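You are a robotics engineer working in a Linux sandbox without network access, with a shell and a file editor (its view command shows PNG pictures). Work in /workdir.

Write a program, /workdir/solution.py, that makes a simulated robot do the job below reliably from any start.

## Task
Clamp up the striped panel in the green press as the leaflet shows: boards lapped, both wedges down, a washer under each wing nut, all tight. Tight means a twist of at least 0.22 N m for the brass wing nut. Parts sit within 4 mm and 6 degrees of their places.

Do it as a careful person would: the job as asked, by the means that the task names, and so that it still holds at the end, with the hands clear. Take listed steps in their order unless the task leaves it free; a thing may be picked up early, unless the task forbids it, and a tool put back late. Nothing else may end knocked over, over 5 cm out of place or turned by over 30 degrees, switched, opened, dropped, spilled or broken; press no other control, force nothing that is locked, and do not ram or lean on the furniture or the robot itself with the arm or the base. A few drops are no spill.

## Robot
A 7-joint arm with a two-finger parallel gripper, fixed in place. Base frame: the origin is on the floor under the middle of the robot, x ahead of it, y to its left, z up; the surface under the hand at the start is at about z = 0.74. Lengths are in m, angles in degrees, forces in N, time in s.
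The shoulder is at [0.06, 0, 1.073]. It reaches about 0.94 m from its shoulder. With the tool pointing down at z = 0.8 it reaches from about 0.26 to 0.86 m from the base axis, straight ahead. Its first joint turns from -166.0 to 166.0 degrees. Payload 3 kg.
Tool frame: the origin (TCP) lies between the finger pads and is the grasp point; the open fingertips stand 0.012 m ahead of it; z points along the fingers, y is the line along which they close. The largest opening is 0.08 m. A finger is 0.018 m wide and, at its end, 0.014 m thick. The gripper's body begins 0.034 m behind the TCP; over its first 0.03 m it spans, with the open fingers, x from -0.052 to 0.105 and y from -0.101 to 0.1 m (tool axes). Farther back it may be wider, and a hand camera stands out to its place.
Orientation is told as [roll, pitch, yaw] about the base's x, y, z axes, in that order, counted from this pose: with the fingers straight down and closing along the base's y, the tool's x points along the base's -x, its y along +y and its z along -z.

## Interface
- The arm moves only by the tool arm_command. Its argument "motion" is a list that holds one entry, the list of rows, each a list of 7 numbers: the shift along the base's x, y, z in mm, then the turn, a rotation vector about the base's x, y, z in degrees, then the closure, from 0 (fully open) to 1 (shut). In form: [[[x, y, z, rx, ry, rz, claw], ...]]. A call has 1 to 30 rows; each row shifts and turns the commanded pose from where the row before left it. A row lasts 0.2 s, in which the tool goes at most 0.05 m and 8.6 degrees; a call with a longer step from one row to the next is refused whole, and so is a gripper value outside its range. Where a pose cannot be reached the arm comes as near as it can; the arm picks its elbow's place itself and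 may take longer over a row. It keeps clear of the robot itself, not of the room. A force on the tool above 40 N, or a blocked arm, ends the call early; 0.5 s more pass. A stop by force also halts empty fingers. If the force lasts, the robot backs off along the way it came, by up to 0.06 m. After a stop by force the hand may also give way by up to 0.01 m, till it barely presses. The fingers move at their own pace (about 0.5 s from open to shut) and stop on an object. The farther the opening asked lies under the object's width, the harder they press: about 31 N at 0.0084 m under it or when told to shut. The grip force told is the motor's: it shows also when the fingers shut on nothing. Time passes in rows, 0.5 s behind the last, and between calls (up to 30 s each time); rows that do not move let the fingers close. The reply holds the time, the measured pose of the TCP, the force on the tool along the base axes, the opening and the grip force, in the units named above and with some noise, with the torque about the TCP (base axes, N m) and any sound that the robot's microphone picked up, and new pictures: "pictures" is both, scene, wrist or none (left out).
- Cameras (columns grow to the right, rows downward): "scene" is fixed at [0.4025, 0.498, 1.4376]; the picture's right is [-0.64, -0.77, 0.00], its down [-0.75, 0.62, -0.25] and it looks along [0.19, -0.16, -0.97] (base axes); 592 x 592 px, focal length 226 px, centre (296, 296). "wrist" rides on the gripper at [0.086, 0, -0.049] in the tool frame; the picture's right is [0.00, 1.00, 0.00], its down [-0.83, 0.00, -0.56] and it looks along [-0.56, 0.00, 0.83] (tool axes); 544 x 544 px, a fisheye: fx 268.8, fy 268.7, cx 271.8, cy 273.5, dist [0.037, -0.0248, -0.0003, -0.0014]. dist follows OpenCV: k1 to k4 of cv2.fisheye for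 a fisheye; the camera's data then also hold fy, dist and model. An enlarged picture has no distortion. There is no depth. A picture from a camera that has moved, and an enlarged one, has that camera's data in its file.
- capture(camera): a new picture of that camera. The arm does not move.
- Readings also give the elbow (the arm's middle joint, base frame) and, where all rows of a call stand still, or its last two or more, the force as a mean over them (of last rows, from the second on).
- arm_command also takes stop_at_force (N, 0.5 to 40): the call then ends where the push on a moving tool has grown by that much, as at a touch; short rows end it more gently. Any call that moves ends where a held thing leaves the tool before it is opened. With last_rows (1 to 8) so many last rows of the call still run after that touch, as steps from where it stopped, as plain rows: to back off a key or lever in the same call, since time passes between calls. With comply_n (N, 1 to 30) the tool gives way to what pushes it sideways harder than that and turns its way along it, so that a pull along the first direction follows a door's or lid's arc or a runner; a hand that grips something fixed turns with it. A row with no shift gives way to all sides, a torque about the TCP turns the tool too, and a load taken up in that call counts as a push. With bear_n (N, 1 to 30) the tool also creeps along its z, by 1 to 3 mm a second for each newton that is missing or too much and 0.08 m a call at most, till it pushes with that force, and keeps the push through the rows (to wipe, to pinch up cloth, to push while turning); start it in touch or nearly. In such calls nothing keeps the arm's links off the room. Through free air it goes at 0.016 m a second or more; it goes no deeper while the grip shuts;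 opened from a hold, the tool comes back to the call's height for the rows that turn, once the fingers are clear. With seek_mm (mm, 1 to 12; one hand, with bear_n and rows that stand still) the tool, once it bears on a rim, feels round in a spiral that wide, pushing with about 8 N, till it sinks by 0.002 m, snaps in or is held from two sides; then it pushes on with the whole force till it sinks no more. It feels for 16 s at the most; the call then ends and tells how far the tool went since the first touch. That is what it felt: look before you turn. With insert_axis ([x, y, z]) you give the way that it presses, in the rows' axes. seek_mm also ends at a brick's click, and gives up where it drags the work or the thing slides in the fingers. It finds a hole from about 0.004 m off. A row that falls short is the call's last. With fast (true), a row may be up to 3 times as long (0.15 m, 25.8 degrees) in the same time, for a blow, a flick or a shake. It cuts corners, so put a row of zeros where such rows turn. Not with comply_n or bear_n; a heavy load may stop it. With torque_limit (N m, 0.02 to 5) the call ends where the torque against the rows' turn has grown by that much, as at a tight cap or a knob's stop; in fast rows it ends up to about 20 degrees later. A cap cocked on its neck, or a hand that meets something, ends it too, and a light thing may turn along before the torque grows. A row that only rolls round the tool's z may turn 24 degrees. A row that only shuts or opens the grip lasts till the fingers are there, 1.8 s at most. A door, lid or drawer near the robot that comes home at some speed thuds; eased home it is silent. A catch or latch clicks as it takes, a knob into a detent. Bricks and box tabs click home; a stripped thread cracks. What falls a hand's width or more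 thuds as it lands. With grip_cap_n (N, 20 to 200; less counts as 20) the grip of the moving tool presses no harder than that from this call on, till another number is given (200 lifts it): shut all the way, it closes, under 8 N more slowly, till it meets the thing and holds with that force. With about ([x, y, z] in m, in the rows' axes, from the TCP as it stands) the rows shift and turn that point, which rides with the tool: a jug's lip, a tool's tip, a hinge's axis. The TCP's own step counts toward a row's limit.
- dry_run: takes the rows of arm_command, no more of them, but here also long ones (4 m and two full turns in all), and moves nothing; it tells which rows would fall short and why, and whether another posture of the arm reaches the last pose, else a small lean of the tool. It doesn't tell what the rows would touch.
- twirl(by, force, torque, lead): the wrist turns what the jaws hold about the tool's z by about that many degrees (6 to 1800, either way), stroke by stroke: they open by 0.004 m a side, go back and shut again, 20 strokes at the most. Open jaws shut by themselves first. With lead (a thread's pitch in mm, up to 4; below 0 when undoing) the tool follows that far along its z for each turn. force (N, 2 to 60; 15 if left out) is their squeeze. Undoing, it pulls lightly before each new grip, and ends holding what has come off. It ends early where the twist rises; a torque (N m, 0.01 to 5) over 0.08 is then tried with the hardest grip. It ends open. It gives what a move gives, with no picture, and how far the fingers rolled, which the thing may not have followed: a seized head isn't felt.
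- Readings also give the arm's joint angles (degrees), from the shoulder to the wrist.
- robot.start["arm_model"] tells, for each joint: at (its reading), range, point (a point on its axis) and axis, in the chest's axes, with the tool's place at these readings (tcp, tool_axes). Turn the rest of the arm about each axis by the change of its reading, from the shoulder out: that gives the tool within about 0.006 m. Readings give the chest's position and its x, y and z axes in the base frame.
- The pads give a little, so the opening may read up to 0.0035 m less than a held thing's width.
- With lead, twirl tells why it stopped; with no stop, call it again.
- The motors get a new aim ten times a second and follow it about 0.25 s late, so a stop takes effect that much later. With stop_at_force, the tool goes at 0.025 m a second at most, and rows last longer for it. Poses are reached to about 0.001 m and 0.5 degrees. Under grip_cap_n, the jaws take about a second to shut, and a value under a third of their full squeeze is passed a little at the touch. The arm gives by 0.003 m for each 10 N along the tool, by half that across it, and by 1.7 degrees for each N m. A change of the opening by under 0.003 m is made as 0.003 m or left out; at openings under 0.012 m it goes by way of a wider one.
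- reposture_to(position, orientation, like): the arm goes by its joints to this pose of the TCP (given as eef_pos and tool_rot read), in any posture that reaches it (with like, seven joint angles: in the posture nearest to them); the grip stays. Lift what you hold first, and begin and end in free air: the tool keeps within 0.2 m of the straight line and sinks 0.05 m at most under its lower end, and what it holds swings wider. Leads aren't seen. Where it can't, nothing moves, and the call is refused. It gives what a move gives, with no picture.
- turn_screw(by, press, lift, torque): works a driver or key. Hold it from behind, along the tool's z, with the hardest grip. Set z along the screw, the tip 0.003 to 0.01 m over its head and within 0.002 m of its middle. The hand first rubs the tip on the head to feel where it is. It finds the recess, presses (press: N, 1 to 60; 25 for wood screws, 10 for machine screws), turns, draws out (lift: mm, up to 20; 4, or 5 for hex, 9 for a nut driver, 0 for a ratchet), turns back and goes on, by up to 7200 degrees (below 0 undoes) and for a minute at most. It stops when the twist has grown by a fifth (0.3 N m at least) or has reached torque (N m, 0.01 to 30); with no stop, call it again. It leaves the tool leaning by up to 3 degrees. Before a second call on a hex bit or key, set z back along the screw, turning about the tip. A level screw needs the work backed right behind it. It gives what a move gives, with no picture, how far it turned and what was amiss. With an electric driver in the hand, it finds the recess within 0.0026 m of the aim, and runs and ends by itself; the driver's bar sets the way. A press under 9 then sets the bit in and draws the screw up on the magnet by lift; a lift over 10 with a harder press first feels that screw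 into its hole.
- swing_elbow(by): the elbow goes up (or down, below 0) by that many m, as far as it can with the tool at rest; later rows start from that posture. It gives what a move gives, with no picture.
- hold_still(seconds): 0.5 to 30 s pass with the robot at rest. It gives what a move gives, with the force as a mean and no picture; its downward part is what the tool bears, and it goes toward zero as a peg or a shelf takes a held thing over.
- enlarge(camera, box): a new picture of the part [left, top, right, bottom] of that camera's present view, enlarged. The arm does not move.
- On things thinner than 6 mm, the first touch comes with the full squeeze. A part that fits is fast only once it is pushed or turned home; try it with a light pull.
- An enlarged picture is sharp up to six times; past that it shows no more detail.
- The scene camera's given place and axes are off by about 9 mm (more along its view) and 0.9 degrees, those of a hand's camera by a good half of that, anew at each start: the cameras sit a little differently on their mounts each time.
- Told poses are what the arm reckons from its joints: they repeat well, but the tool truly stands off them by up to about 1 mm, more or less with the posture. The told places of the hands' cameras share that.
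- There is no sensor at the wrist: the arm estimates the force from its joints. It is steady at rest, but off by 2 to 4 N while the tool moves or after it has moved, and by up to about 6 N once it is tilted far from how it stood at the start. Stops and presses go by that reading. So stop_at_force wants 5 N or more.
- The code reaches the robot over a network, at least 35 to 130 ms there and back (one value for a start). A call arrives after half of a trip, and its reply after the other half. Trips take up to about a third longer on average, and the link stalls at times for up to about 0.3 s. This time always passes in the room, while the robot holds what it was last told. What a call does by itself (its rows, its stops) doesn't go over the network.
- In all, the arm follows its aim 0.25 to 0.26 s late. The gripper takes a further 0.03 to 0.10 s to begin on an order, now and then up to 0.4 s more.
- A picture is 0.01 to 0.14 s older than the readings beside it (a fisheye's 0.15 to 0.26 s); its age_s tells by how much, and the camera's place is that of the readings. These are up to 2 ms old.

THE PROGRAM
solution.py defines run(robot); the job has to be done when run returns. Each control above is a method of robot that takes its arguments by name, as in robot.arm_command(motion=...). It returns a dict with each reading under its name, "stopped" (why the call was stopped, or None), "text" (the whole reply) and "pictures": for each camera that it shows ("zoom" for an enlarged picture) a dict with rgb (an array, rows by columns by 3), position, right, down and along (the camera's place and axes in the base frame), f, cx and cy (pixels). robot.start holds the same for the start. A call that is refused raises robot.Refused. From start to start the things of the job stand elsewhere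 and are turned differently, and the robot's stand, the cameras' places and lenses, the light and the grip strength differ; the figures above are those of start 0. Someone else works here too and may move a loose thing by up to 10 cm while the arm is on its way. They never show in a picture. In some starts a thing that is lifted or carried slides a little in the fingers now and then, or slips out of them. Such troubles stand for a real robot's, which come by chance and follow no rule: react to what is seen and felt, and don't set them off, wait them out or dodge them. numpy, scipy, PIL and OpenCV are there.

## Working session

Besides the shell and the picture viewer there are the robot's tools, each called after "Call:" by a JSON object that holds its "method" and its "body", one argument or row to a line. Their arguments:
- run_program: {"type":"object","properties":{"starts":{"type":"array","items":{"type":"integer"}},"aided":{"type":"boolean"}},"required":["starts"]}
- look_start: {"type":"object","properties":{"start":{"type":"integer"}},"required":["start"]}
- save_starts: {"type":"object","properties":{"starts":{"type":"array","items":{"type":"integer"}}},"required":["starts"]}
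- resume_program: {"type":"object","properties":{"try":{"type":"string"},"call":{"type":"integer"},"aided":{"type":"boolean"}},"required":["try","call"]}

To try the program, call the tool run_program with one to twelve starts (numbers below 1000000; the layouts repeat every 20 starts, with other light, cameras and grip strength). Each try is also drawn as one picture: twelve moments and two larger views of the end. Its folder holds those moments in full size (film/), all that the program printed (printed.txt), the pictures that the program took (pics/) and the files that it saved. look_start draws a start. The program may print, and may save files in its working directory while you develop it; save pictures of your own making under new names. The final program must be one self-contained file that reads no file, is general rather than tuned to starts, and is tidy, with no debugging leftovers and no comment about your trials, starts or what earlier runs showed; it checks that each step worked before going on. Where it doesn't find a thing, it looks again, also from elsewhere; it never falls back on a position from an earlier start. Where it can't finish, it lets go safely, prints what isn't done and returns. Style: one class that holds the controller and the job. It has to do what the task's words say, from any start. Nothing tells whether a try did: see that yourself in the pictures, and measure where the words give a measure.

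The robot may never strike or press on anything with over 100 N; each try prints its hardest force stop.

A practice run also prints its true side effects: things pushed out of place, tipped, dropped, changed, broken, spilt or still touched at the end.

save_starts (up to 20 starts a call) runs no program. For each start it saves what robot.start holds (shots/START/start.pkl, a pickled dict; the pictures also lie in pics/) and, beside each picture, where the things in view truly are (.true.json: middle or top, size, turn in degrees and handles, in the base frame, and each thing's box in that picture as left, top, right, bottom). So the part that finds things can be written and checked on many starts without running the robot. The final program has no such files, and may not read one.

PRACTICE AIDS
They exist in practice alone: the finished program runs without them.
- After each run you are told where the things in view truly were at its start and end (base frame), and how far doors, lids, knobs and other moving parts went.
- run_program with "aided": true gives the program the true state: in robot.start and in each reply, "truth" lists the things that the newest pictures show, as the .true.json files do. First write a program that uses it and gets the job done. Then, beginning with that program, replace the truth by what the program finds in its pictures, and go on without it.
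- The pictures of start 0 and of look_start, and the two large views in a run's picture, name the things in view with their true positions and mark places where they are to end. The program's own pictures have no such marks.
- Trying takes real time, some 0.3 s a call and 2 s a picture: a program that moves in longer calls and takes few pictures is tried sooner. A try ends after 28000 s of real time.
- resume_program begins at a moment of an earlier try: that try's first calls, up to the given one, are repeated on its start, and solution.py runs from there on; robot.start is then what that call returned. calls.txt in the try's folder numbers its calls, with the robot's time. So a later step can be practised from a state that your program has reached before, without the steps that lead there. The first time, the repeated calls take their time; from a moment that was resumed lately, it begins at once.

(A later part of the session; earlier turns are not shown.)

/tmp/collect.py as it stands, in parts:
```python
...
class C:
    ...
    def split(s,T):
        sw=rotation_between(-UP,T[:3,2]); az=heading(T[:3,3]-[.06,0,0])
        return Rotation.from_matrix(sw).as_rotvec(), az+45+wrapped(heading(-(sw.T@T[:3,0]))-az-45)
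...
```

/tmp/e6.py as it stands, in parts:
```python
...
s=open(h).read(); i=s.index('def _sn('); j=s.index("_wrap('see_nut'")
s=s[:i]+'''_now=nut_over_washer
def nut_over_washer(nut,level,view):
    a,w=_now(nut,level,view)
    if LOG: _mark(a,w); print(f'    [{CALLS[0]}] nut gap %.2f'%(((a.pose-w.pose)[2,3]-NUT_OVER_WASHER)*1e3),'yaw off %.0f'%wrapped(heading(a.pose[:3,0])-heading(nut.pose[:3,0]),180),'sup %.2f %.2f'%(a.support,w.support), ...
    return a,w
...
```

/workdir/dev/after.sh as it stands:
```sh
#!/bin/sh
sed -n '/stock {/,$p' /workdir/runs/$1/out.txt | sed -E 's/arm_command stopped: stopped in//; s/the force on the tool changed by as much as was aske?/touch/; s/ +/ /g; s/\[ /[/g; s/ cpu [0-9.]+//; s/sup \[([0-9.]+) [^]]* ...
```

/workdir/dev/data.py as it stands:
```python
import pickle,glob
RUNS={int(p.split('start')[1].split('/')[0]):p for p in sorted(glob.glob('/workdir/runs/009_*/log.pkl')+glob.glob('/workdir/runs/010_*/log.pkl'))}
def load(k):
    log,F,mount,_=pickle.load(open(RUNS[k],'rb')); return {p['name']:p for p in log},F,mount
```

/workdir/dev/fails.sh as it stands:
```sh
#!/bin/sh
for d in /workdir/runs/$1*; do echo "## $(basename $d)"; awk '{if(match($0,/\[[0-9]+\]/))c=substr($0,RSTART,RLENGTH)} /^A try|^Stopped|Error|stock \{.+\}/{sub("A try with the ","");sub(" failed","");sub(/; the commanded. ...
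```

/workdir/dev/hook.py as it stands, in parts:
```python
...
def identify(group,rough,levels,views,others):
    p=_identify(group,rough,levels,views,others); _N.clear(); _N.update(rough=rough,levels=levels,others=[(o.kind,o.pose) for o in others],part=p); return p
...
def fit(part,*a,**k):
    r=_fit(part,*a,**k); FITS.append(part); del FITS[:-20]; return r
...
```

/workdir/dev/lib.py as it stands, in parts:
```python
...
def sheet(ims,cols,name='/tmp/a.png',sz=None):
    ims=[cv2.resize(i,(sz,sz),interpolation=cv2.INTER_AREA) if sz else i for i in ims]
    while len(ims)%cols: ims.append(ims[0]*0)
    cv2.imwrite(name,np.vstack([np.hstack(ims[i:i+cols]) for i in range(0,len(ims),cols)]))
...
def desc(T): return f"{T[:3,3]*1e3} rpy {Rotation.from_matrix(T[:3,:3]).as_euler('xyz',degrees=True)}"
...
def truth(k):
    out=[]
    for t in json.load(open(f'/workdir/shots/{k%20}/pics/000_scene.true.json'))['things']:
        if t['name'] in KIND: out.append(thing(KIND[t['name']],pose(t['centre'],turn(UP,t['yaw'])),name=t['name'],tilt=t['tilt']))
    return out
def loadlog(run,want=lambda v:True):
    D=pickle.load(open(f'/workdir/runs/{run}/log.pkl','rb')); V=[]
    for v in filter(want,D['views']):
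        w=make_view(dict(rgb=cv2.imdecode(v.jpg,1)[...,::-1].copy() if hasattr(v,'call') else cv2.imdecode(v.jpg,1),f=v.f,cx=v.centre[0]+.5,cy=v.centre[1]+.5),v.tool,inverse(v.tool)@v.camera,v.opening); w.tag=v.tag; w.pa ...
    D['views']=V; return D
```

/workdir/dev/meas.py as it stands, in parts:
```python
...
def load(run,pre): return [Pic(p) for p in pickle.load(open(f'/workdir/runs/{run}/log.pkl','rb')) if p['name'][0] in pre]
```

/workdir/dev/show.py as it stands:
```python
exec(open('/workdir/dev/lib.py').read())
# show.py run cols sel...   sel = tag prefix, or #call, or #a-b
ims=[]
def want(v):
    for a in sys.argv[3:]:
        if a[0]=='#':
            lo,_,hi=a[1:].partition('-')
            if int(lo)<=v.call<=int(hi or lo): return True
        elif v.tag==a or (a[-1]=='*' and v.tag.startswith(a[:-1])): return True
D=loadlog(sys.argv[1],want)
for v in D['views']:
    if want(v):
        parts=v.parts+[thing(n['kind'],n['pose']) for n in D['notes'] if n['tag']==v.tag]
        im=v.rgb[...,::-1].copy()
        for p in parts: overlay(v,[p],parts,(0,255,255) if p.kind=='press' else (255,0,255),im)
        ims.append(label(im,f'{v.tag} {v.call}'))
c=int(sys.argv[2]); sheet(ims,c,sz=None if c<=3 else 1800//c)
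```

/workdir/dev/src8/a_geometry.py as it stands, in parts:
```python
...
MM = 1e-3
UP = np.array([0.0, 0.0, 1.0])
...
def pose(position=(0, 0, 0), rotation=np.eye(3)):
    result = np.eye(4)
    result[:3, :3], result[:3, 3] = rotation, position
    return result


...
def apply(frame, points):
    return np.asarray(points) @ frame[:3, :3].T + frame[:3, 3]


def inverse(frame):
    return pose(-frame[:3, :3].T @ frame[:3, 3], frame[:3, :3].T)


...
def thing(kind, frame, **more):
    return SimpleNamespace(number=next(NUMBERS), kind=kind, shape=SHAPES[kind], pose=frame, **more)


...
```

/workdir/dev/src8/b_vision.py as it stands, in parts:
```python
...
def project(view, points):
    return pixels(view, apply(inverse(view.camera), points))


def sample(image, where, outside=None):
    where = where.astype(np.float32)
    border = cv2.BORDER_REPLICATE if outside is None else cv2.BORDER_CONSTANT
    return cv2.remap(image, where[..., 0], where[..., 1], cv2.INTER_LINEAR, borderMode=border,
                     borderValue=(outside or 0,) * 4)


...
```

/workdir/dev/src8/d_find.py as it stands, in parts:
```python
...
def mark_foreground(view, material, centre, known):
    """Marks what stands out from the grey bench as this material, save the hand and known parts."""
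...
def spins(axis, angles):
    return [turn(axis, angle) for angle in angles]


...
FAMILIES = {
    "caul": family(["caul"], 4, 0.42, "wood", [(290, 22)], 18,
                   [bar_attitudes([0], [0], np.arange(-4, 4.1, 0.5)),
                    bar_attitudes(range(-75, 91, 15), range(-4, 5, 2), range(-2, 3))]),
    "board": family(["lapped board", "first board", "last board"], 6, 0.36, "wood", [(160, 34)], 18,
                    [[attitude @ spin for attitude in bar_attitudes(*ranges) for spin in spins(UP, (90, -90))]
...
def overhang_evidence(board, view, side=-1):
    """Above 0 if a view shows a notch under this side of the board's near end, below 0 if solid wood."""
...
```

```bash
cd /workdir; sh dev/fails.sh 034; grep -E "board[0-9]+ " runs/034_start68/out.txt | sed -E 's/ +/ /g; s/\[ /[/g; s/ cpu [0-9.]+//' | cut -c1-120| head -22; grep -E "board[0-9]+ " runs/034_start73/out.txt | sed -E 's/ +/ /g; s/\[ /[/g; s/ cpu [0-9.]+//' | cut -c1-120
```

```text
## 034_start68
[450] lapped board: no lapped board was found. [547] [642] [737] [834] [929]
[929] Stopped because every try with the lapped board. 
## 034_start70
[547] washer: the washer is no longer where it was. [573] [599]
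[700] nut: the nut is no longer where it was. [726] [752] [1038]
## 034_start73
[228] lapped board: way row 6: the held thing left the tool
[341] lapped board: way row 8: the held thing left the tool
[478] wedge: way row 11: the held thing left the tool
[516] wedge: way row 4: the force on the tool passed its limit at 40 N (the readings are from af
[55] board4 first board W [-212.03 71.98 -4.84] [0.1 -0.9 0.9] sup 0.52 
[61] board5 lapped board W [-340.36 70.06 -5.12] [0.2 0.4 1. ] sup 0.49 
[67] board6 last board [-341.88 -57.54 -4.48] [0.3 0.3 90.9] sup 0.72 
[79] board7 first board W [-423.14 -124.92 -4.74] [-0.3 -0.1 -94.7] sup 0.52 
[86] board8 lapped board [-276.15 70.77 -4.67] [0.3 0.2 0.9] sup 0.57 
[92] board9 lapped board [-404.23 69.05 -5.02] [0.3 0.3 0.9] sup 0.54 
[332] board22 lapped board [-335.42 -139.99 -4.16] [-0.7 -0.4 -89.2] sup 0.52 
[378] board23 first board W [-211.7 72.04 -4.91] [0.8 -0.8 0.9] sup 0.48 
[384] board24 last board [-341.73 -57.68 -4.32] [0.4 0.2 91. ] sup 0.71 
[408] board25 last board [-341.53 -57.62 -4.6 ] [0.4 0.1 91. ] sup 0.70 
[414] board26 first board W [-211.88 72.12 -4.93] [0.7 -0.8 0.9] sup 0.47 
[444] board27 last board [-341.51 -57.49 -4.56] [0.5 0.1 91. ] sup 0.71 
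[450] board28 first board W [-211.97 72.24 -4.92] [0.9 -0.5 0.9] sup 0.48 
[473] board29 first board W [-211.59 72.34 -5.08] [0.1 -0.7 0.9] sup 0.52 
[479] board30 last board [-341.31 -57.44 -4.52] [0.3 0.2 90.9] sup 0.70 
[505] board31 last board [-341.33 -57.51 -4.55] [0.3 0.3 90.9] sup 0.69 
[511] board32 first board W [-211.68 72.3 -5.24] [0.2 -0.6 0.9] sup 0.51 
[541] board33 last board [-341.41 -57.48 -4.5 ] [0.3 0.2 90.9] sup 0.69 
[547] board34 first board W [-211.64 72.26 -5.2 ] [0.1 -0.6 0.9] sup 0.49 
[570] board35 first board W [-211.33 72.39 -5.38] [0.2 -0.5 0.9] sup 0.51 
[576] board36 last board [-341.07 -57.35 -4.55] [0.2 0.2 90.9] sup 0.69 
[600] board37 last board [-341.24 -57.16 -4.72] [0.3 0.3 90.9] sup 0.67 
[55] board4 first board W [-253.43 69.57 -5.18] [0.2 -0.3 -1.9] sup 0.63 
[61] board5 lapped board W [-381.39 73.48 -5.15] [0.2 0.2 -1.9] sup 0.61 
[67] board6 lapped board [-317.56 71.13 -4.78] [0.2 0.5 -1.9] sup 0.65 
[73] board7 last board [-389.36 -53.61 -4.43] [0.2 0.5 88.1] sup 0.81 
[79] board8 lapped board W [-391.49 -123.51 -4.31] [0. -0.1 88.1] sup 0.70 
[85] board9 lapped board [-448.29 109.04 -4.01] [-0.2 0.2 -11.8] sup 0.68 
[253] board20 lapped board [-451.28 110.66 -3.95] [-0.1 0.1 -7.5] sup 0.70 
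[366] board21 lapped board W [-315.64 59.64 -4.95] [0.1 -0.2 1.4] sup 0.62 
```

```bash
cd /workdir && cat src/d_find.py
```

```text
# ---------------------------------------------------------------- finding things

def ground_grid(centre, half, step, height):
    ticks = np.arange(-half, half, step)
    xs, ys = np.meshgrid(ticks + centre[0], ticks + centre[1])
    return np.dstack([xs, ys, np.full_like(xs, height)])


def log_colours(rgb):
    return np.log(cv2.GaussianBlur(rgb.astype(np.float32), (0, 0), 1) + 6)


def is_green(colours):
    red, green, blue = np.moveaxis(colours, -1, 0)
    return (green - 0.7 * red - 0.3 * blue > 0.075) & (green > blue + 0.1) & (green > red - 0.05)


def green_base(pictures, centre, half):
    """The rough pose of the press's green base, its y pointing away from the robot, or None."""
    step, best, least = 4 * MM, None, 0.08
    grid = ground_grid(centre, half, step, BENCH_Z + 20 * MM)
    for picture in pictures:
        where = picture_pixels(picture, apply(inverse(camera_pose(picture)), grid))
        mask = is_green(log_colours(sample(picture["rgb"], where, 0))).astype(np.uint8)
        mask = cv2.morphologyEx(mask, cv2.MORPH_CLOSE, np.ones((7, 7), np.uint8))
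        for outline in cv2.findContours(mask, cv2.RETR_EXTERNAL, cv2.CHAIN_APPROX_NONE)[0]:
            middle, sides, angle = cv2.minAreaRect(outline)
            misfit = np.abs(np.sort(sides) * step - (0.19, 0.31)).sum()
            if misfit < least:
                place = grid[0, 0] + np.r_[middle, 0] * step
                across = heading(place) + wrapped(angle + 90 * (sides[0] > sides[1]) - heading(place), 180)
                best, least = pose(place, turn(UP, across - 90)), misfit
    return best


def press_in(view, rough):
    guesses = [thing("press", rough @ pose(rotation=turn(UP, angle))) for angle in (-2, 0, 2)]
    press = search(guesses, [view], lattice((24, 24, 0), 3), 3, others=())[0]
    fit(press, [view], reach=6, doubt=spread(8, (1, 1, 2)))
    return press


def best_supported(parts):
    return max(parts, key=lambda part: part.support)


def calibrate(rough, views, mount):
    """The press and the camera's mount that fit views of the press and the fingers."""
    press = best_supported(press_in(views[0], rough @ pose(rotation=turn(UP, angle)))
                           for angle in (0, 180))
    seen = [press_in(view, press.pose) for view in views]
    pairs = [(view.tool, inverse(view.camera) @ one.pose) for view, one in zip(views, seen)
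             if one.support > 0.8 * press.support]

    def misfit(steps):
        corners = press.shape.corners[0]
        target = apply(nudged(press.pose, steps[:6]), corners)
        gaps = [apply(tool @ nudged(mount, steps[6:]) @ relative, corners) - target
                for tool, relative in pairs]
        return np.r_[np.ravel(gaps), 0.2 * steps[6:9]] / MM

    steps = least_squares(misfit, np.zeros(12), x_scale=MM, loss="soft_l1").x
    press.pose, mount = nudged(press.pose, steps[:6]), nudged(mount, steps[6:])
    for reach, with_fingers in ((3, False), (3.5, True)):
        for view in views:
            view.camera = view.tool @ mount
        mount = nudged(mount, fit(press, views, reach=reach, doubt=spread(5, 1),
                                  mount_doubt=spread(5, 0.7), with_fingers=with_fingers))
    return press, mount


def mark_foreground(view, material, centre, known):
    """Marks what stands out from the grey bench as this material, save the hand and known parts."""
    colours = log_colours(view.rgb)
    covered = silhouette(view, hand_parts(view.tool, view.opening) + known)
    view.clear = 1 - cv2.dilate(covered, np.ones((5, 5), np.uint8)).astype(np.float32)
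    span = min(0.17, np.linalg.norm(view.camera[:3, 3] - centre) * len(covered) / view.f / 2)
    where = project(view, ground_grid(centre, span, span / 40, BENCH_Z))
    bench = np.exp(sample(colours, where)[sample(view.clear * ~is_green(colours), where, 0) > 0.99])
    if len(bench) < 100:
        bench = np.full((1, 3), 130.0)
    tint = bench[:, 0] - bench[:, 2]
    bench = bench[tint <= np.percentile(tint, 45)]
    view.light = colours.mean(2)
    view.tint = colours - np.median(np.log(bench), axis=0).astype(np.float32)
    red, green, blue = np.moveaxis(view.tint, -1, 0)
    bright = np.clip((np.exp(view.light) - np.percentile(bench.mean(1), 85) - 15) / 35, 0, 1)
    warm = np.clip((red - blue - 0.1) / 0.2, 0, 1)
    yellow = np.clip((green - blue - 1.2 * np.abs(red - green) - 0.04) / 0.2, 0, 1)
    strength = {"wood": warm + bright, "steel": bright - warm - yellow, "brass": yellow + 0.7 * (warm + bright)}
    view.foreground = (np.clip(strength[material], 0, 1) * view.clear).astype(np.float32)
    view.foreground[is_green(colours) & (red < green - 0.08)] = 0


def foreground_map(views, grid):
    """The foreground that the views agree on, at the height of a grid."""
    layers = []
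    for view in views:
        where = project(view, grid)
        filled = cv2.morphologyEx(sample(view.foreground, where), cv2.MORPH_CLOSE,
                                  cv2.getStructuringElement(cv2.MORPH_ELLIPSE, (5, 5)))
        layers.append(np.where(sample(view.clear, where, 0) > 0.99, filled, 2))
    least = np.min(layers, axis=0)
    return np.where(least < 2, least, 0).astype(np.float32)


def patches(views, centre, half, height, sizes):
    """Places and headings of foreground patches of about these sizes (mm), the clearest first."""
    step = 2.0
    grid = ground_grid(centre, half, step * MM, height)
    image = foreground_map(views, grid)
    pivot = ((len(image) - 1) / 2,) * 2
    best, headings = np.zeros_like(image), np.zeros_like(image)
    for length, width in sizes:
        cells = int(length / step), int(width / step)
        for angle in np.arange(0, 180, min(30, 450 / length)):
            matrix = cv2.getRotationMatrix2D(pivot, angle, 1)
            level = cv2.warpAffine(image, matrix, image.shape)
            inside = cv2.blur(level, (cells[0] - 1 | 1, cells[1] - 1 | 1))
            strips = cv2.blur(level, (3, cells[1] | 1)), cv2.blur(level, (cells[0] | 1, 3))
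            round_about = [np.roll(strip, side * (count // 2 + 3), axis)
                           for strip, count, axis in zip(strips, cells, (1, 0)) for side in (1, -1)]
            contrast = inside - 0.5 * np.mean(round_about, axis=0) - 0.3 * np.max(round_about, axis=0)
            contrast = cv2.warpAffine(contrast, matrix, image.shape, flags=cv2.WARP_INVERSE_MAP | 1)
            headings[contrast > best] = angle
            best = np.maximum(best, contrast)
    found = []
    while best.max() > 0.25 and len(found) < 12:
        row, column = np.unravel_index(best.argmax(), best.shape)
        frame = pose(grid[row, column], turn(UP, headings[row, column]))
        found.append(SimpleNamespace(pose=frame, score=best[row, column]))
        local = np.abs(apply(inverse(frame), grid)) / MM
        best[(local[..., 0] < 0.6 * length + 8) & (local[..., 1] < 0.6 * width + 8)] = 0
    return found


def find_mat(views, near):
    """The mat near a pose: it is a little lighter than the bench. Wood must be marked in the views."""
    step, best, mat = 2 * MM, 0.0, None
    flat = ground_grid((0, 0), 0.26, step, 0)
    size = np.ptp(SHAPES["mat"].points, axis=0)
    bare = [np.where(cv2.erode(view.clear * (view.foreground < 0.2), np.ones((5, 5))), view.light, np.nan)
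            for view in views]
    for angle in np.arange(-10, 10.1, 0.5):
        frame = near @ pose(rotation=turn(UP, angle))
        lights = np.array([sample(light, project(view, apply(frame, flat)), np.nan)
                           for view, light in zip(views, bare)])
        score, shift = 0.0, np.zeros(3)
        for axis, rows in enumerate((lights, lights.transpose(0, 2, 1))):
            slopes = np.ma.masked_invalid(rows[:, 70:-70:2, 2:] - rows[:, 70:-70:2, :-2])
            rises = np.ma.median(slopes, axis=(0, 1)).filled(0) * np.minimum(slopes.count((0, 1)) / 40, 1)
            rises += 5 * np.clip(slopes.filled(0), -0.15, 0.15).mean((0, 1))
            span = round(size[axis] / step)
            pairs = rises[:-span] - rises[span:]
            score, shift[axis] = score + pairs.max(), flat[0, pairs.argmax() + 1, 0] + size[axis] / 2
        if score > best:
            best, mat = score, thing("mat", frame @ pose(shift), support=score)
    return mat


def find_leaflet(view, near):
    """The leaflet that stands about at a pose, leaning toward its x, or None."""
    mark_foreground(view, "wood", near[:3, 3], [])
    guesses = [thing("leaflet", near @ pose(rotation=turn(UP, angle))) for angle in range(-21, 22, 3)]
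    leaflet = search(guesses, [view], lattice((150, 150, 0), 7.5), 7.5)[0]
    fit(leaflet, [view], reach=12, doubt=spread((10, 10, 2), (1, 1, 3)))
    return leaflet if leaflet.support > 0.3 else None


def spins(axis, angles):
    return [turn(axis, angle) for angle in angles]


def all_attitudes(step, period):
    """Rotations about step degrees apart, for a shape that repeats after period degrees round its z."""
    attitudes = []
    for tilt in np.arange(0, 181, step):
        count = max(1, round(360 * np.sin(np.radians(tilt)) / step))
        attitudes += [turn(UP, way) @ turn((1, 0, 0), tilt) @ turn(UP, roll)
                      for way in np.arange(count) * 360 / count for roll in np.arange(0, period, step)]
    return attitudes


def bar_attitudes(rolls, pitches, yaws=(0,)):
    """Attitudes of a bar that lies about along x."""
    return list(Rotation.from_euler("xyz", list(product(rolls, pitches, yaws)), degrees=True).as_matrix())


def family(kinds, count, least_support, material, sizes, height, attitudes, look_alikes=(np.eye(3),)):
    return SimpleNamespace(**locals())


# Sizes are those of a part's patch from above, at its height over the bench (mm). Attitudes are
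# tried in sets, the likeliest first. Look-alikes are turns after which a part looks much the same.
FAMILIES = {
    "caul": family(["caul"], 4, 0.42, "wood", [(290, 22)], 18,
                   [bar_attitudes([0], [0], np.arange(-4, 4.1, 0.5)),
                    bar_attitudes(range(-75, 91, 15), range(-4, 5, 2), range(-2, 3))]),
    "board": family(["lapped board", "first board", "last board"], 6, 0.36, "wood", [(160, 34)], 18,
                    [[attitude @ spin for attitude in bar_attitudes(*ranges) for spin in spins(UP, (90, -90))]
                     for ranges in (([0], [0], range(-6, 7)), (range(-40, 41, 10), (-4, 0, 4), (-2, 0, 2)))],
                    spins(UP, (0, 180))),
    "washer": family(["washer"], 4, 0.5, "steel", [(22, 22)], 19,
                     [[np.eye(3)], [attitude for attitude in all_attitudes(15, 1) if attitude[2, 2] > 0.4]]),
    "nut": family(["nut"], 4, 0.42, "brass", [(34, 14), (20, 20)], 15,
                  [spins(UP, range(0, 180, 10))
                   + [spin @ turn((1, 0, 0), 120) for spin in spins(UP, range(0, 360, 10))],
                   all_attitudes(20, 180)]),
    "wedge": family(["wedge"], 2, 0.62, "wood", [(48, 22), (22, 22)], 23,
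                    [spins(UP, range(0, 90, 10))
                     + [spin @ turn((0, 1, 0), 90) for spin in spins(UP, range(0, 180, 10))],
                     [attitude for attitude in all_attitudes(15, 90) if attitude[2, 2] > -0.1]],
                    [spin @ end for spin in spins(UP, (0, 90)) for end in spins((1, 0, 0), (0, 180))]),
}


def resting(kind, position, attitude, level):
    """A part over a position, its lowest point on a level."""
    depth = (SHAPES[kind].points @ attitude[2]).min()
    return thing(kind, pose((*position[:2], level - depth), attitude))


def identify(group, rough, levels, views, others):
    """The part of a family that close views show near a rough pose, resting on one of the levels."""
    step, fitted = 3, []
    shifts = np.vstack([lattice((12, 12, 0), step) + UP * (level - levels[0]) for level in levels])
    for attitudes, doubt in zip(group.attitudes, (spread((10, 10, 0.3), (0.1, 0.1, 20)), spread(10, 20))):
        guesses = [resting(kind, rough[:3, 3], rough[:3, :3] @ attitude, levels[0])
                   for kind in group.kinds for attitude in attitudes]
        leaders = []
        for guess in search(guesses, views, shifts, step):
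            if len(leaders) < 3 and all(np.trace(guess.pose[:3, :3].T @ other.pose[:3, :3]) < 2.98
                                        for other in leaders):
                leaders.append(guess)
        for guess in leaders:
            fit(guess, views, others, reach=4, doubt=doubt)
        lead = best_supported(leaders)
        variants = [thing(kind, lead.pose @ pose(rotation=twist))
                    for kind in group.kinds for twist in group.look_alikes]
        for variant in variants:
            fit(variant, views, others, reach=3)
        fitted += variants
        if best_supported(fitted).support > 0.7:
            break
    part = best_supported(fitted)
    if part.kind in ("caul", "washer") and part.pose[2, 2] < 0:
        part.pose = part.pose @ pose(rotation=turn((1, 0, 0), 180))
    return part


def relocate(part, view, others, pivot, twists, reaches, doubts):
    """Finds a part near its known pose in one view. The farther off a pose is, the better it must fit.

    It is sought turned by the twists and shifted within the reaches (mm), in the axes of the pivot.
    The two doubts are those of a part that has stayed and of one that has not. Tells whether it stayed.
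    """
    axes, expected = pivot[:3, :3], inverse(pivot) @ part.pose
    guesses = [thing(part.kind, pivot @ pose(rotation=twist) @ expected) for twist in twists]
    guesses = [thing(part.kind, part.pose), thing(part.kind, part.pose),
               *search(guesses, [view], lattice(reaches, 1.5) @ axes.T, 1.5, others)[:4]]
    for index, guess in enumerate(guesses):
        fit(guess, [view], others, reach=2.5, doubt=doubts[index > 0], play=EXACT, axes=axes)
        change = inverse(pivot) @ guess.pose @ inverse(expected)
        off = np.linalg.norm(change[:3, 3]) / MM + np.degrees(Rotation.from_matrix(change[:3, :3]).magnitude())
        guess.merit = guess.support - (index > 0) * min(0.02 + 0.005 * off, 0.12)
    best = max(guesses, key=lambda guess: guess.merit)
    part.pose, part.support = best.pose, best.support
    return best is guesses[0]


def nut_over_washer(nut, level, view):
    """A nut near its known pose and the washer on a level under it, as one view shows them.

    The nut alone gives a line of sight; the washer tells where on that line it is.
    """
    def nut_near(position, reaches, doubt):
        guesses = [thing("nut", pose(position, spin)) for spin in spins(UP, range(0, 180, 4))]
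        guesses = search(guesses, [view], lattice(reaches, 1), 1, others=())[:3]
        for guess in guesses:
            fit(guess, [view], reach=2, doubt=spread(doubt, (0.1, 0.1, 5)), play=EXACT)
        return best_supported(guesses)

    rough, washers = nut_near(nut.pose[:3, 3], (10, 10, 0), 3).pose, []
    sight = rough[:3, 3] - view.camera[:3, 3]
    for height in level + NUT_OVER_WASHER + np.arange(-1, 9, 0.7) * MM:
        above = thing("nut", shifted(rough, sight / sight[2] * (height - rough[2, 3])))
        washers.append(thing("washer", pose((*above.pose[:2, 3], level))))
        fit(washers[-1], [view], [above], reach=1.5, doubt=spread((1, 1, 0.1), 0.1), play=EXACT)
    washer = best_supported(washers)
    return nut_near(washer.pose[:3, 3] + UP * (NUT_OVER_WASHER + 4 * MM), (0, 0, 5), (0.3, 0.3, 1)), washer


def is_walnut(board, views):
    """Walnut is redder for its brightness than pale wood."""
    face = apply(board.pose, lattice((8, 60, 0), 4) + (-3 * MM, 0, 7 * MM))
    tints = np.vstack([sample(view.tint, project(view, face)[None])[0] for view in views])
    red, green, _ = np.median(tints, axis=0)
    return red - green > 0.06 + 0.2 * max(green, 0)


def has_plain_top(board, views, others):
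    """Whether a board's top runs out to its +x side, where the others have their tongue."""
    rims = [thing(kind, board.pose) for kind in ("last board", "lapped board")]
    for rim in rims:
        rim.shape = copy(rim.shape)
        rim.shape.edges = rim.shape.edges[(rim.shape.edges[:, :3:2] > (10 * MM, 5 * MM)).all(1)]
        fit(rim, views, others, reach=1, doubt=spread(0.3, 0.1))
    return rims[0].support > rims[1].support + 0.35


def overhang_evidence(board, view, side=-1):
    """Above 0 if a view shows a notch under this side of the board's near end, below 0 if solid wood."""
    behind = apply(inverse(board.pose), view.camera[:3, 3])[1]
    middles = np.array([(side * x, np.copysign(79.5, behind), -3.3) for x in (9, 14.7)]) * MM
    spots = project(view, apply(board.pose, middles[:, None] + lattice((1.3, 0, 1.6), 0.4)))
    if abs(behind) < 0.13 or sample(view.clear, spots, 0).min() < 0.99:
        return 0.0
    inner, outer = sample(view.layers[0], spots).mean(1)
    return min(np.linalg.norm(inner - outer) - 1.3, 1.0)


def family_of(kind):
    return next(name for name, group in FAMILIES.items() if kind in group.kinds)
```

```bash
cd /workdir && python3 dev/show.py 034_start68 5 board7 board4 && cat src/b_vision.py | sed -n 1,50p
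```

```text
# ---------------------------------------------------------------- pictures

COLOUR_AXES = np.array([[0.233, 1.5, -1.25], [0.233, 0, 2.5], [0.233, -1.5, -1.25]], np.float32)


def camera_pose(picture):
    axes = np.array([picture["right"], picture["down"], picture["along"]]).T
    return pose(picture["position"], Rotation.from_matrix(axes).as_matrix())


def picture_pixels(picture, local):
    """Where points given in a camera's own axes show in its picture, fisheye or not."""
    off_axis = np.maximum(np.linalg.norm(local[..., :2], axis=-1, keepdims=True), 1e-9)
    angle = np.arctan2(off_axis, local[..., 2:])
    if "dist" in picture:
        radius = angle * np.polyval([*picture["dist"][::-1], 1], angle ** 2)
    else:
        radius = np.tan(np.minimum(angle, 1.5))
    return local[..., :2] / off_axis * radius * picture["f"] + (picture["cx"], picture["cy"])


def make_view(picture, tool, mount, opening):
    """An enlarged picture of the wrist camera, with the hand's state when it was taken.

    The layers of other pictures may be added to it; then only edges that show in all of them count.
    """
    soft = np.sqrt(cv2.GaussianBlur(picture["rgb"].astype(np.float32), (0, 0), 0.7) + 4)
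    return SimpleNamespace(rgb=picture["rgb"], layers=[soft @ COLOUR_AXES], f=picture["f"],
                           centre=np.array([picture["cx"], picture["cy"]]) - 0.5,
                           foreground=np.zeros(soft.shape[:2], np.float32),
                           tool=tool, camera=tool @ mount, opening=opening)


def pixels(view, local):
    return local[..., :2] / np.maximum(local[..., 2:], MM) * view.f + view.centre


def project(view, points):
    return pixels(view, apply(inverse(view.camera), points))


def sample(image, where, outside=None):
    where = where.astype(np.float32)
    border = cv2.BORDER_REPLICATE if outside is None else cv2.BORDER_CONSTANT
    return cv2.remap(image, where[..., 0], where[..., 1], cv2.INTER_LINEAR, borderMode=border,
                     borderValue=(outside or 0,) * 4)
```

View /tmp/a.png

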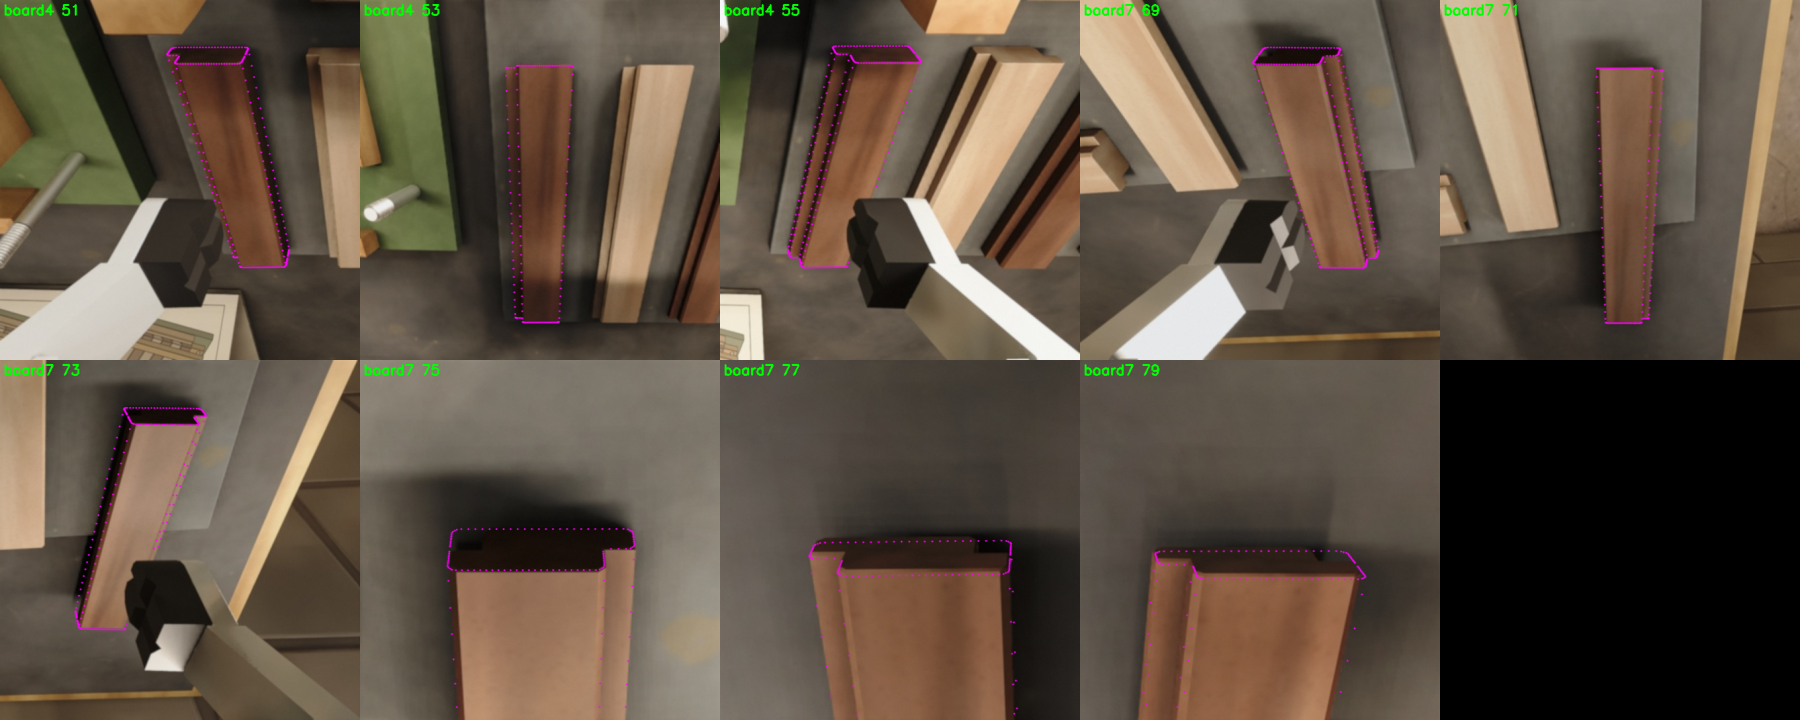

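```bash
cd /workdir && cat dev/lib.py | cut -c1-200 | head -40; sed -n 66,233p src/b_vision.py
```

```text
import sys,glob,pickle,time
sys.path.insert(0,'/workdir/dev')
for f in sorted(glob.glob('/workdir/src/[a-d]_*.py')): exec(compile(open(f).read(),f,'exec'))
from data import *
np.set_printoptions(precision=2,suppress=True,linewidth=160)
def views_of(L,mount,names,err=np.zeros(6)):
    return [make_view(L[n],camera_pose(L[n])@inverse(mount),nudged(mount,err),L[n]['opening']) for n in names]
def overlay(view,parts,others=(),col=(255,0,255),im=None):
    im=view.rgb[...,::-1].copy() if im is None else im
    for p in parts:
        e=visible_edges(p,view,[o for o in others if o is not p])
        for q in project(view,apply(p.pose,e[:,:3])): cv2.circle(im,tuple((q*16).round().astype(int).tolist()),12,col,-1,cv2.LINE_AA,4)
    return im
def sheet(ims,cols,name='/tmp/a.png',sz=None):
    ims=[cv2.resize(i,(sz,sz),interpolation=cv2.INTER_AREA) if sz else i for i in ims]
    while len(ims)%cols: ims.append(ims[0]*0)
    cv2.imwrite(name,np.vstack([np.hstack(ims[i:i+cols]) for i in range(0,len(ims),cols)]))
def label(im,t): cv2.putText(im,str(t),(5,22),0,.7,(0,255,0),2); return im
def desc(T): return f"{T[:3,3]*1e3} rpy {Rotation.from_matrix(T[:3,:3]).as_euler('xyz',degrees=True)}"
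import json
KIND={'oak caul':'caul','thick washer':'washer','beech wedge':'wedge','walnut edge board':'first board','pale edge board':'last board','pale lapped board':'lapped board','walnut lapped board':'lapped 
def truth(k):
    out=[]
    for t in json.load(open(f'/workdir/shots/{k%20}/pics/000_scene.true.json'))['things']:
        if t['name'] in KIND: out.append(thing(KIND[t['name']],pose(t['centre'],turn(UP,t['yaw'])),name=t['name'],tilt=t['tilt']))
    return out
def loadlog(run,want=lambda v:True):
    D=pickle.load(open(f'/workdir/runs/{run}/log.pkl','rb')); V=[]
    for v in filter(want,D['views']):
        w=make_view(dict(rgb=cv2.imdecode(v.jpg,1)[...,::-1].copy() if hasattr(v,'call') else cv2.imdecode(v.jpg,1),f=v.f,cx=v.centre[0]+.5,cy=v.centre[1]+.5),v.tool,inverse(v.tool)@v.camera,v.opening
    D['views']=V; return D
        crossing = start / np.where(start == end, 1e-12, start - end)
        enters = np.where(end < start, crossing, 0).max(1)
        leaves = np.where(end >= start, crossing, 1).min(1)
        result |= np.maximum(enters, 0) < np.minimum(leaves, 1)
    return result


def in_picture(part, edges, view):
    where = project(view, apply(part.pose, edges[:, :3]))
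    return edges[((where > 6) & (where < len(view.rgb) - 7)).all(1)]


def outline_edges(part, view):
    """The rows of a part's edges that are outlines or creases from where the camera is."""
    edges = part.shape.edges
    to_eye = apply(inverse(part.pose), view.camera[:3, 3]) - edges[:, :3]
    first, second = ((edges[:, k:k + 3] * to_eye).sum(1) > 0 for k in (6, 9))
    return edges[(first != second) | (first & (edges[:, 12] > 0))]


def visible_edges(part, view, others=()):
    """The outlines and creases that neither the part itself, the hand nor the others hide."""
    edges = in_picture(part, outline_edges(part, view), view)
    for other in [part, *hand_parts(view.tool, view.opening), *others]:
        margin = -0.5 * MM if other is part else 0.3 * MM
        edges = edges[~hidden(apply(part.pose, edges[:, :3]), view.camera[:3, 3], other, margin)]
    return edges


def silhouette(view, parts):
    mask = np.zeros(view.rgb.shape[:2], np.uint8)
    for part in parts:
        for corners in part.shape.corners:
            where = np.clip(project(view, apply(part.pose, corners)), -9000, 9000)
            cv2.fillConvexPoly(mask, cv2.convexHull(where.round().astype(np.int32)), 1)
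    return mask


def find_edges(view, where, normals, reach):
    """For each pixel, the offset along its normal to the likeliest edge, and that edge's strength."""
    offsets = np.linspace(-reach - 1, reach + 1, int(4 * min(reach, 8)) + 5)
    lines = where[:, None] + normals[:, None] * offsets[:, None]
    across = normals[:, None, ::-1] * (1.5, -1.5)
    profiles = np.array([sum(sample(layer, lines + k * across) for k in (-1, 0, 1)) / 3 for layer in view.layers])
    slope = np.linalg.norm(profiles[:, :, 2:] - profiles[:, :, :-2], axis=3).min(0)
    left, middle, right, offsets = slope[:, :-2], slope[:, 1:-1], slope[:, 2:], offsets[2:-2]
    merit = np.where((middle >= left) & (middle >= right), middle, 0)
    merit = np.sqrt(merit) * np.exp(-0.6 * (offsets / reach) ** 2)
    best = np.arange(len(where)), merit.argmax(1)
    bend = np.minimum(left[best] - 2 * middle[best] + right[best], -1e-6)
    fine = np.clip((left[best] - right[best]) / bend / 2, -1, 1) * (offsets[1] - offsets[0])
    return offsets[best[1]] + fine, np.where(merit[best] > 0, middle[best], 0)


def edge_equations(part, view, edges, reach):
    """For a part's edge points: pixel offsets and lengths, how clear they are, and their slopes
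    by the part's pose and by the camera's."""
    relative = inverse(view.camera) @ part.pose
    local = apply(relative, edges[:, :3])
    where = pixels(view, local)
    along = pixels(view, apply(relative, edges[:, :3] + edges[:, 3:6] * MM)) - where
    normals = unit(along)[:, ::-1] * (-1, 1)
    offsets, strength = find_edges(view, where, normals, reach)
    slope = np.c_[normals, -(normals * local[:, :2]).sum(1) / local[:, 2]] * view.f / local[:, 2:]
    own = slope @ relative[:3, :3]
    return (offsets, np.linalg.norm(along, axis=1) * edges[:, 13], np.clip(strength / 0.6 - 0.3, 0, 1),
            np.c_[own, np.cross(edges[:, :3], own)], -np.c_[slope, np.cross(local, slope)])


def spread(millimetres, degrees):
    return np.r_[np.broadcast_to(millimetres, 3) * MM, np.radians(np.broadcast_to(degrees, 3))]


ARM_PLAY = spread(0.35, 0.1)
EXACT = np.full(6, 1e-7)


def fit(part, views, others=(), reach=6, doubt=spread(10, 20), play=ARM_PLAY, mount_doubt=EXACT,
        with_fingers=False, axes=np.eye(3)):
    """Moves a part's pose till its edges lie on those of the views.

    The edges are sought within reach (mm) at first. Doubt is how far the pose may be off in the
    given axes, play how far each view's pose and mount_doubt how far the camera's mount. Sets
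    part.support, the share of its edges that were found. Returns the mount's correction.
    """
    limits = np.r_[doubt, mount_doubt, np.tile(play, len(views))]
    state, part.support = np.zeros(len(limits)), 0.0
    for share in (1, 0.7, 0.45, 0.25, 0.12, 0, 0):
        equations, found = [], []
        to_own = np.kron(np.eye(2), part.pose[:3, :3].T @ axes)
        for index, told in enumerate(views):
            own = slice(12 + 6 * index, 18 + 6 * index)
            for target in [part, *hand_parts(told.tool, told.opening)[:2 * with_fingers]]:
                depth = max(np.linalg.norm(told.camera[:3, 3] - target.pose[:3, 3]), 0.08)
                width = np.clip(share * reach * MM * told.f / depth, 2, 40)
                view = copy(told)
                view.camera = nudged(told.camera, state[6:12] + state[own] * (target is part))
                edges = (visible_edges(part, view, others) if target is part
                         else in_picture(target, target.shape.marks, view))
                if len(edges) == 0:
                    continue
                offsets, lengths, weights, by_part, by_camera = edge_equations(target, view, edges, width)
                rows = np.zeros((len(edges), len(state)))
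                rows[:, 6:12] = by_camera
                if target is part:
                    rows[:, :6], rows[:, own] = by_part @ to_own, by_camera
                    near = np.exp(-(offsets / max(1, 0.3 * MM * view.f / depth)) ** 2)
                    found.append((weights * near, lengths))
                equations.append((rows, offsets, weights, np.full(len(edges), max(0.5, width / 4))))
        if not found:
            return np.zeros(6)
        rows, offsets, weights, widths = map(np.concatenate, zip(*equations))
        step = np.zeros(len(state))
        for _ in range(4):
            weighted = rows.T * weights / (widths ** 2 + (offsets - rows @ step) ** 2) / 10
            step = np.linalg.solve(weighted @ rows + np.diag(limits ** -2.0),
                                   weighted @ offsets - state / limits ** 2)
        state += step
        part.pose = nudged(part.pose, to_own @ step[:6])
    hits, lengths = map(np.concatenate, zip(*found))
    part.support = np.average(hits, weights=lengths ** 0.7 + 1e-9)
    return state[6:12]


def edge_field(view, blur):
    """Per pixel, the doubled direction of its edge, and the outward slope of the foreground."""
    slopes = np.array([[cv2.Sobel(layer, -1, *order) / 8 for order in ((1, 0), (0, 1))] for layer in view.layers])
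    (across, down), powers = slopes[0], (slopes ** 2).sum((1, 4)) + 1e-6
    scale = powers.min(0) / (powers.min(0) + 0.1) / powers[0] / 3
    channels = [(across ** 2 - down ** 2).sum(2) * scale, 2 * (across * down).sum(2) * scale]
    channels += [-cv2.Sobel(view.foreground, -1, *order) / 8 for order in ((1, 0), (0, 1))]
    return cv2.GaussianBlur(np.dstack(channels), (0, 0), blur)


def search(guesses, views, shifts, step, others=None):
    """Shifts each guess to where its outline best meets the views' edges; best guesses first.

    The shifts lie about step (mm) apart. What hides the edges is only heeded if others is given.
    """
    scales = [view.f / np.linalg.norm(view.camera[:3, 3] - guesses[0].pose[:3, 3]) for view in views]
    fields = [edge_field(view, max(1.0, 0.6 * step * MM * scale)) for view, scale in zip(views, scales)]
    for guess in guesses:
        scores = np.zeros(len(shifts))
        for view, field in zip(views, fields):
            edges = outline_edges(guess, view) if others is None else visible_edges(guess, view, others)
            thinning = 1 + len(edges) // 120
            edges = edges[::thinning]
            if len(edges) == 0:
                continue
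            relative = inverse(view.camera) @ guess.pose
            local = apply(relative, edges[:, :3])
            along, outward = (pixels(view, apply(relative, edges[:, :3] + way * MM)) - pixels(view, local)
                              for way in (edges[:, 3:6], edges[:, 6:9] + edges[:, 9:12]))
            nx, ny = (unit(along)[:, ::-1] * (-1, 1)).T
            side = np.sign(nx * outward[:, 0] + ny * outward[:, 1]) * (edges[:, 12] == 0)
            wanted = np.c_[nx * nx - ny * ny, 2 * nx * ny, nx * side, ny * side]
            wanted *= np.linalg.norm(along, axis=1, keepdims=True) * thinning
            where = pixels(view, (shifts @ view.camera[:3, :3])[:, None].astype(np.float32)
                           + local.astype(np.float32))
            scores += sample(field, where, 0).reshape(len(shifts), -1) @ wanted.ravel()
        guess.pose, guess.score = shifted(guess.pose, shifts[scores.argmax()]), scores.max()
    return sorted(guesses, key=lambda guess: -guess.score)


def lattice(reaches, step):
    """Shifts on a grid of step mm, out to the reaches (mm) along x, y and z."""
    ticks = [np.arange(-(reach // step), reach // step + 1) * step for reach in reaches]
    return np.stack(np.meshgrid(*ticks), -1).reshape(-1, 3) * MM
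```

```bash
cd /workdir && cat > dev/notch.py <<'E'
exec(open('/workdir/dev/lib.py').read())
import os
OUT=[]
for r in sorted(glob.glob('/workdir/runs/0*')):
    r=os.path.basename(r)
    if r[:3] not in('028','030','032','034') and r[:3]<'035' or not os.path.exists(f'/workdir/runs/{r}/log.pkl'): continue
    k=int(r.split('start')[1]); D0=pickle.load(open(f'/workdir/runs/{r}/log.pkl','rb'))
    N=[n for n in D0['notes'] if n['name']=='board' and n['support']>.36 and (n['walnut'] or n['kind']=='last board')][:4]
    D=loadlog(r,lambda v:v.tag in [n['tag'] for n in N]); T=truth(k)
    for n in N:
        t=min(T,key=lambda t:np.linalg.norm((t.pose-n['pose'])[:2,3]))
        V=[v for v in D['views'] if v.tag==n['tag']]; others=[thing(*o) for o in n['others']]
        b=thing('lapped board',n['pose']); fit(b,V[:3],others,reach=2); S=[]
        for v in V:
            mark_foreground(v,'wood',b.pose[:3,3],others)
            behind=apply(inverse(b.pose),v.camera[:3,3])[1]
            if abs(behind)<.13: continue
            xs,zs=np.meshgrid(np.arange(-24,24.01,.25),np.arange(10,-10.01,-.25))
            w=project(v,apply(b.pose,np.dstack([xs,np.full_like(xs,np.copysign(79.5,behind)),zs])*MM))
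            S.append((sample(v.layers[0],w),sample(v.clear,w,0),sample(v.rgb,w),apply(inverse(b.pose),v.camera[:3,3]),[overhang_evidence(b,v,sd) for sd in(-1,1)]))
        OUT.append((r,t.name,n['kind'],S))
pickle.dump(OUT,open('/tmp/notch.pkl','wb'))
for name in sorted({o[1] for o in OUT}):
    print(name)
    print(' | '.join(o[0][-2:]+':'+' '.join('%.1f'%(s[4][0]+1.3) if s[4][0] else '-' for s in o[3]) for o in OUT if o[1]==name))
E
python3 dev/notch.py
```

```text
pale edge board
21:1.7 2.3 2.3 | 22:2.3 2.3 2.3 | 23:1.9 2.3 2.3 | 24:2.3 2.3 2.3 | 25:2.2 2.3 2.3 | 26:2.2 2.3 2.3 | 27:2.3 2.3 2.3 | 28:2.3 2.3 2.3 | 29:2.1 2.3 2.3 | 30:2.0 2.3 2.3 | 42:2.3 2.3 | 45:1.7 2.3 | 46:2.3 2.3 | 47:2.3 2.3 | 49:2.1 2.0 | 51:1.8 0.5 2.3 | 52:2.3 2.2 | 53:1.8 2.3 | 55:1.7 2.2 | 56:1.1 2.3 | 57:2.3 2.3 | 58:2.3 2.3 | 21:1.6 2.3 | 26:2.2 2.2 | 28:2.3 2.3 | 30:2.0 2.3 | 52:2.3 2.0 | 53:1.6 2.3 | 56:1.7 2.2 | 68:1.9 2.0 | 70:1.5 2.2 | 73:2.3 2.3
walnut edge board
21:0.4 0.7 0.7 | 22:0.1 0.3 0.4 | 23:0.3 0.4 0.4 | 24:0.3 0.2 0.3 | 25:0.6 2.3 2.3 | 26:0.3 0.5 0.4 | 27:0.3 0.4 0.4 | 28:0.2 0.3 0.4 | 29:0.1 0.3 0.2 | 30:0.2 0.2 0.2 | 42:0.2 0.3 | 45:0.3 2.3 0.5 0.1 | 46:0.2 0.4 | 47:0.5 0.5 | 49:0.3 0.3 | 51:1.0 0.5 0.3 | 52:0.4 0.4 | 53:0.2 0.3 | 55:0.1 0.2 | 56:0.1 0.3 | 57:0.6 0.3 | 58:0.4 0.2 | 21:0.4 0.5 | 26:0.3 0.5 | 28:0.5 0.4 | 30:0.3 0.3 | 52:0.3 0.3 | 53:0.3 0.3 | 56:0.2 0.2 | 68:0.4 0.4 | 70:0.3 0.2 | 73:0.1 0.2
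walnut lapped board
21:2.3 2.3 2.3 | 21:2.1 2.3 2.3 | 22:2.3 2.3 2.3 | 22:2.3 2.3 2.3 | 23:2.3 2.3 2.3 | 23:2.1 2.3 2.3 | 24:2.3 2.3 2.3 | 24:2.0 2.3 2.3 | 25:2.0 2.3 2.3 | 25:1.9 1.7 1.9 | 26:2.3 2.3 2.3 | 26:1.7 2.3 2.3 | 27:2.3 2.3 2.3 | 28:2.3 2.3 2.3 | 28:1.9 1.5 1.8 | 29:2.3 2.3 2.3 | 29:0.3 2.3 2.3 | 30:2.1 2.3 2.3 | 30:1.8 2.2 1.9 | 42:2.3 2.3 | 42:2.1 2.3 | 45:1.7 2.3 | 45:1.9 2.0 | 46:2.3 2.3 | 46:2.2 2.3 | 47:2.3 2.3 | 47:2.1 1.7 1.5 | 49:2.3 2.3 | 49:0.4 2.3 2.3 2.3 | 51:1.9 1.9 2.3 | 51:2.2 2.3 | 52:2.1 2.0 | 52:1.8 2.2 2.3 | 53:2.3 2.2 | 53:2.1 2.3 | 55:1.9 2.2 | 55:2.2 1.5 1.5 2.3 | 56:2.3 2.3 | 56:2.3 2.3 | 57:2.3 2.3 | 57:2.3 0.0 2.3 2.3 | 58:2.3 2.3 | 58:2.1 2.3 | 21:2.3 2.3 | 21:2.2 2.3 | 26:2.3 2.3 | 26:1.6 2.3 2.1 | 28:2.3 2.3 | 28:2.0 1.8 1.9 | 30:2.3 2.3 | 30:2.0 2.1 | 52:2.1 2.1 | 52:1.8 1.9 2.1 | 53:2.3 2.2 | 53:2.2 2.3 | 56:2.2 2.3 | 56:2.3 2.2 | 68:2.3 2.3 | 68:1.9 1.5 1.7 1.9 1.2 | 70:2.3 2.3 | 70:2.3 2.2 | 73:2.1 2.0 | 73:2.0 2.3
```

```bash
cd /workdir && cat > /tmp/t3.py <<'E'
exec(open('/workdir/dev/lib.py').read())
O=pickle.load(open('/tmp/notch.pkl','rb')); ims=[]
for o in O:
    if 'walnut' in o[1] and o[0][-2:] in('68','45','49','55','57','25','28'):
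        for s in o[3]:
            im=np.clip(np.sqrt(s[2].astype(float))*22,0,255).astype(np.uint8)[...,::-1].copy()
            for x in(-9,-14.7): cv2.circle(im,(int((x+24)*4),53),2,(0,255,255),-1)
            cv2.putText(im,f'{o[0][-2:]} {o[1][7]} {s[4][0]+1.3:.1f}',(90,14),0,.45,(0,255,0),1); ims.append(im)
sheet(ims,8)
D=loadlog('034_start68',lambda v:v.tag=='board7'); n=[n for n in D['notes'] if n['tag']=='board7'][0]; V=D['views']; others=[thing(*o) for o in n['others']]
for v in V: mark_foreground(v,'wood',n['pose'][:3,3],others)
p=identify(FAMILIES['board'],n['rough'],n['levels'],V[:3],others); print(p.kind,desc(inverse(n['pose'])@p.pose),p.support)
for sp in spins(UP,(0,180)):
    b=thing('lapped board',p.pose@pose(rotation=sp)); fit(b,V[:3],others,reach=3); print(desc(inverse(n['pose'])@b.pose),b.support,[round(float(overhang_evidence(b,v)),1) for v in V])
E
python3 /tmp/t3.py
```

```text
lapped board [-0.19  0.14  0.04] rpy [ 0.02  0.82 -0.19] 0.4720194580184814
[-0.19  0.13  0.03] rpy [ 0.01  0.87 -0.19] 0.472276262059939 [0.6, 0.0, 0.2, 0.4, 0.7, -0.1]
[-0.03  0.3   0.33] rpy [ -0.1   -0.98 179.87] 0.2784818378898587 [-1.1, 0.0, -0.8, -1.2, 0.9, 1.0]
```

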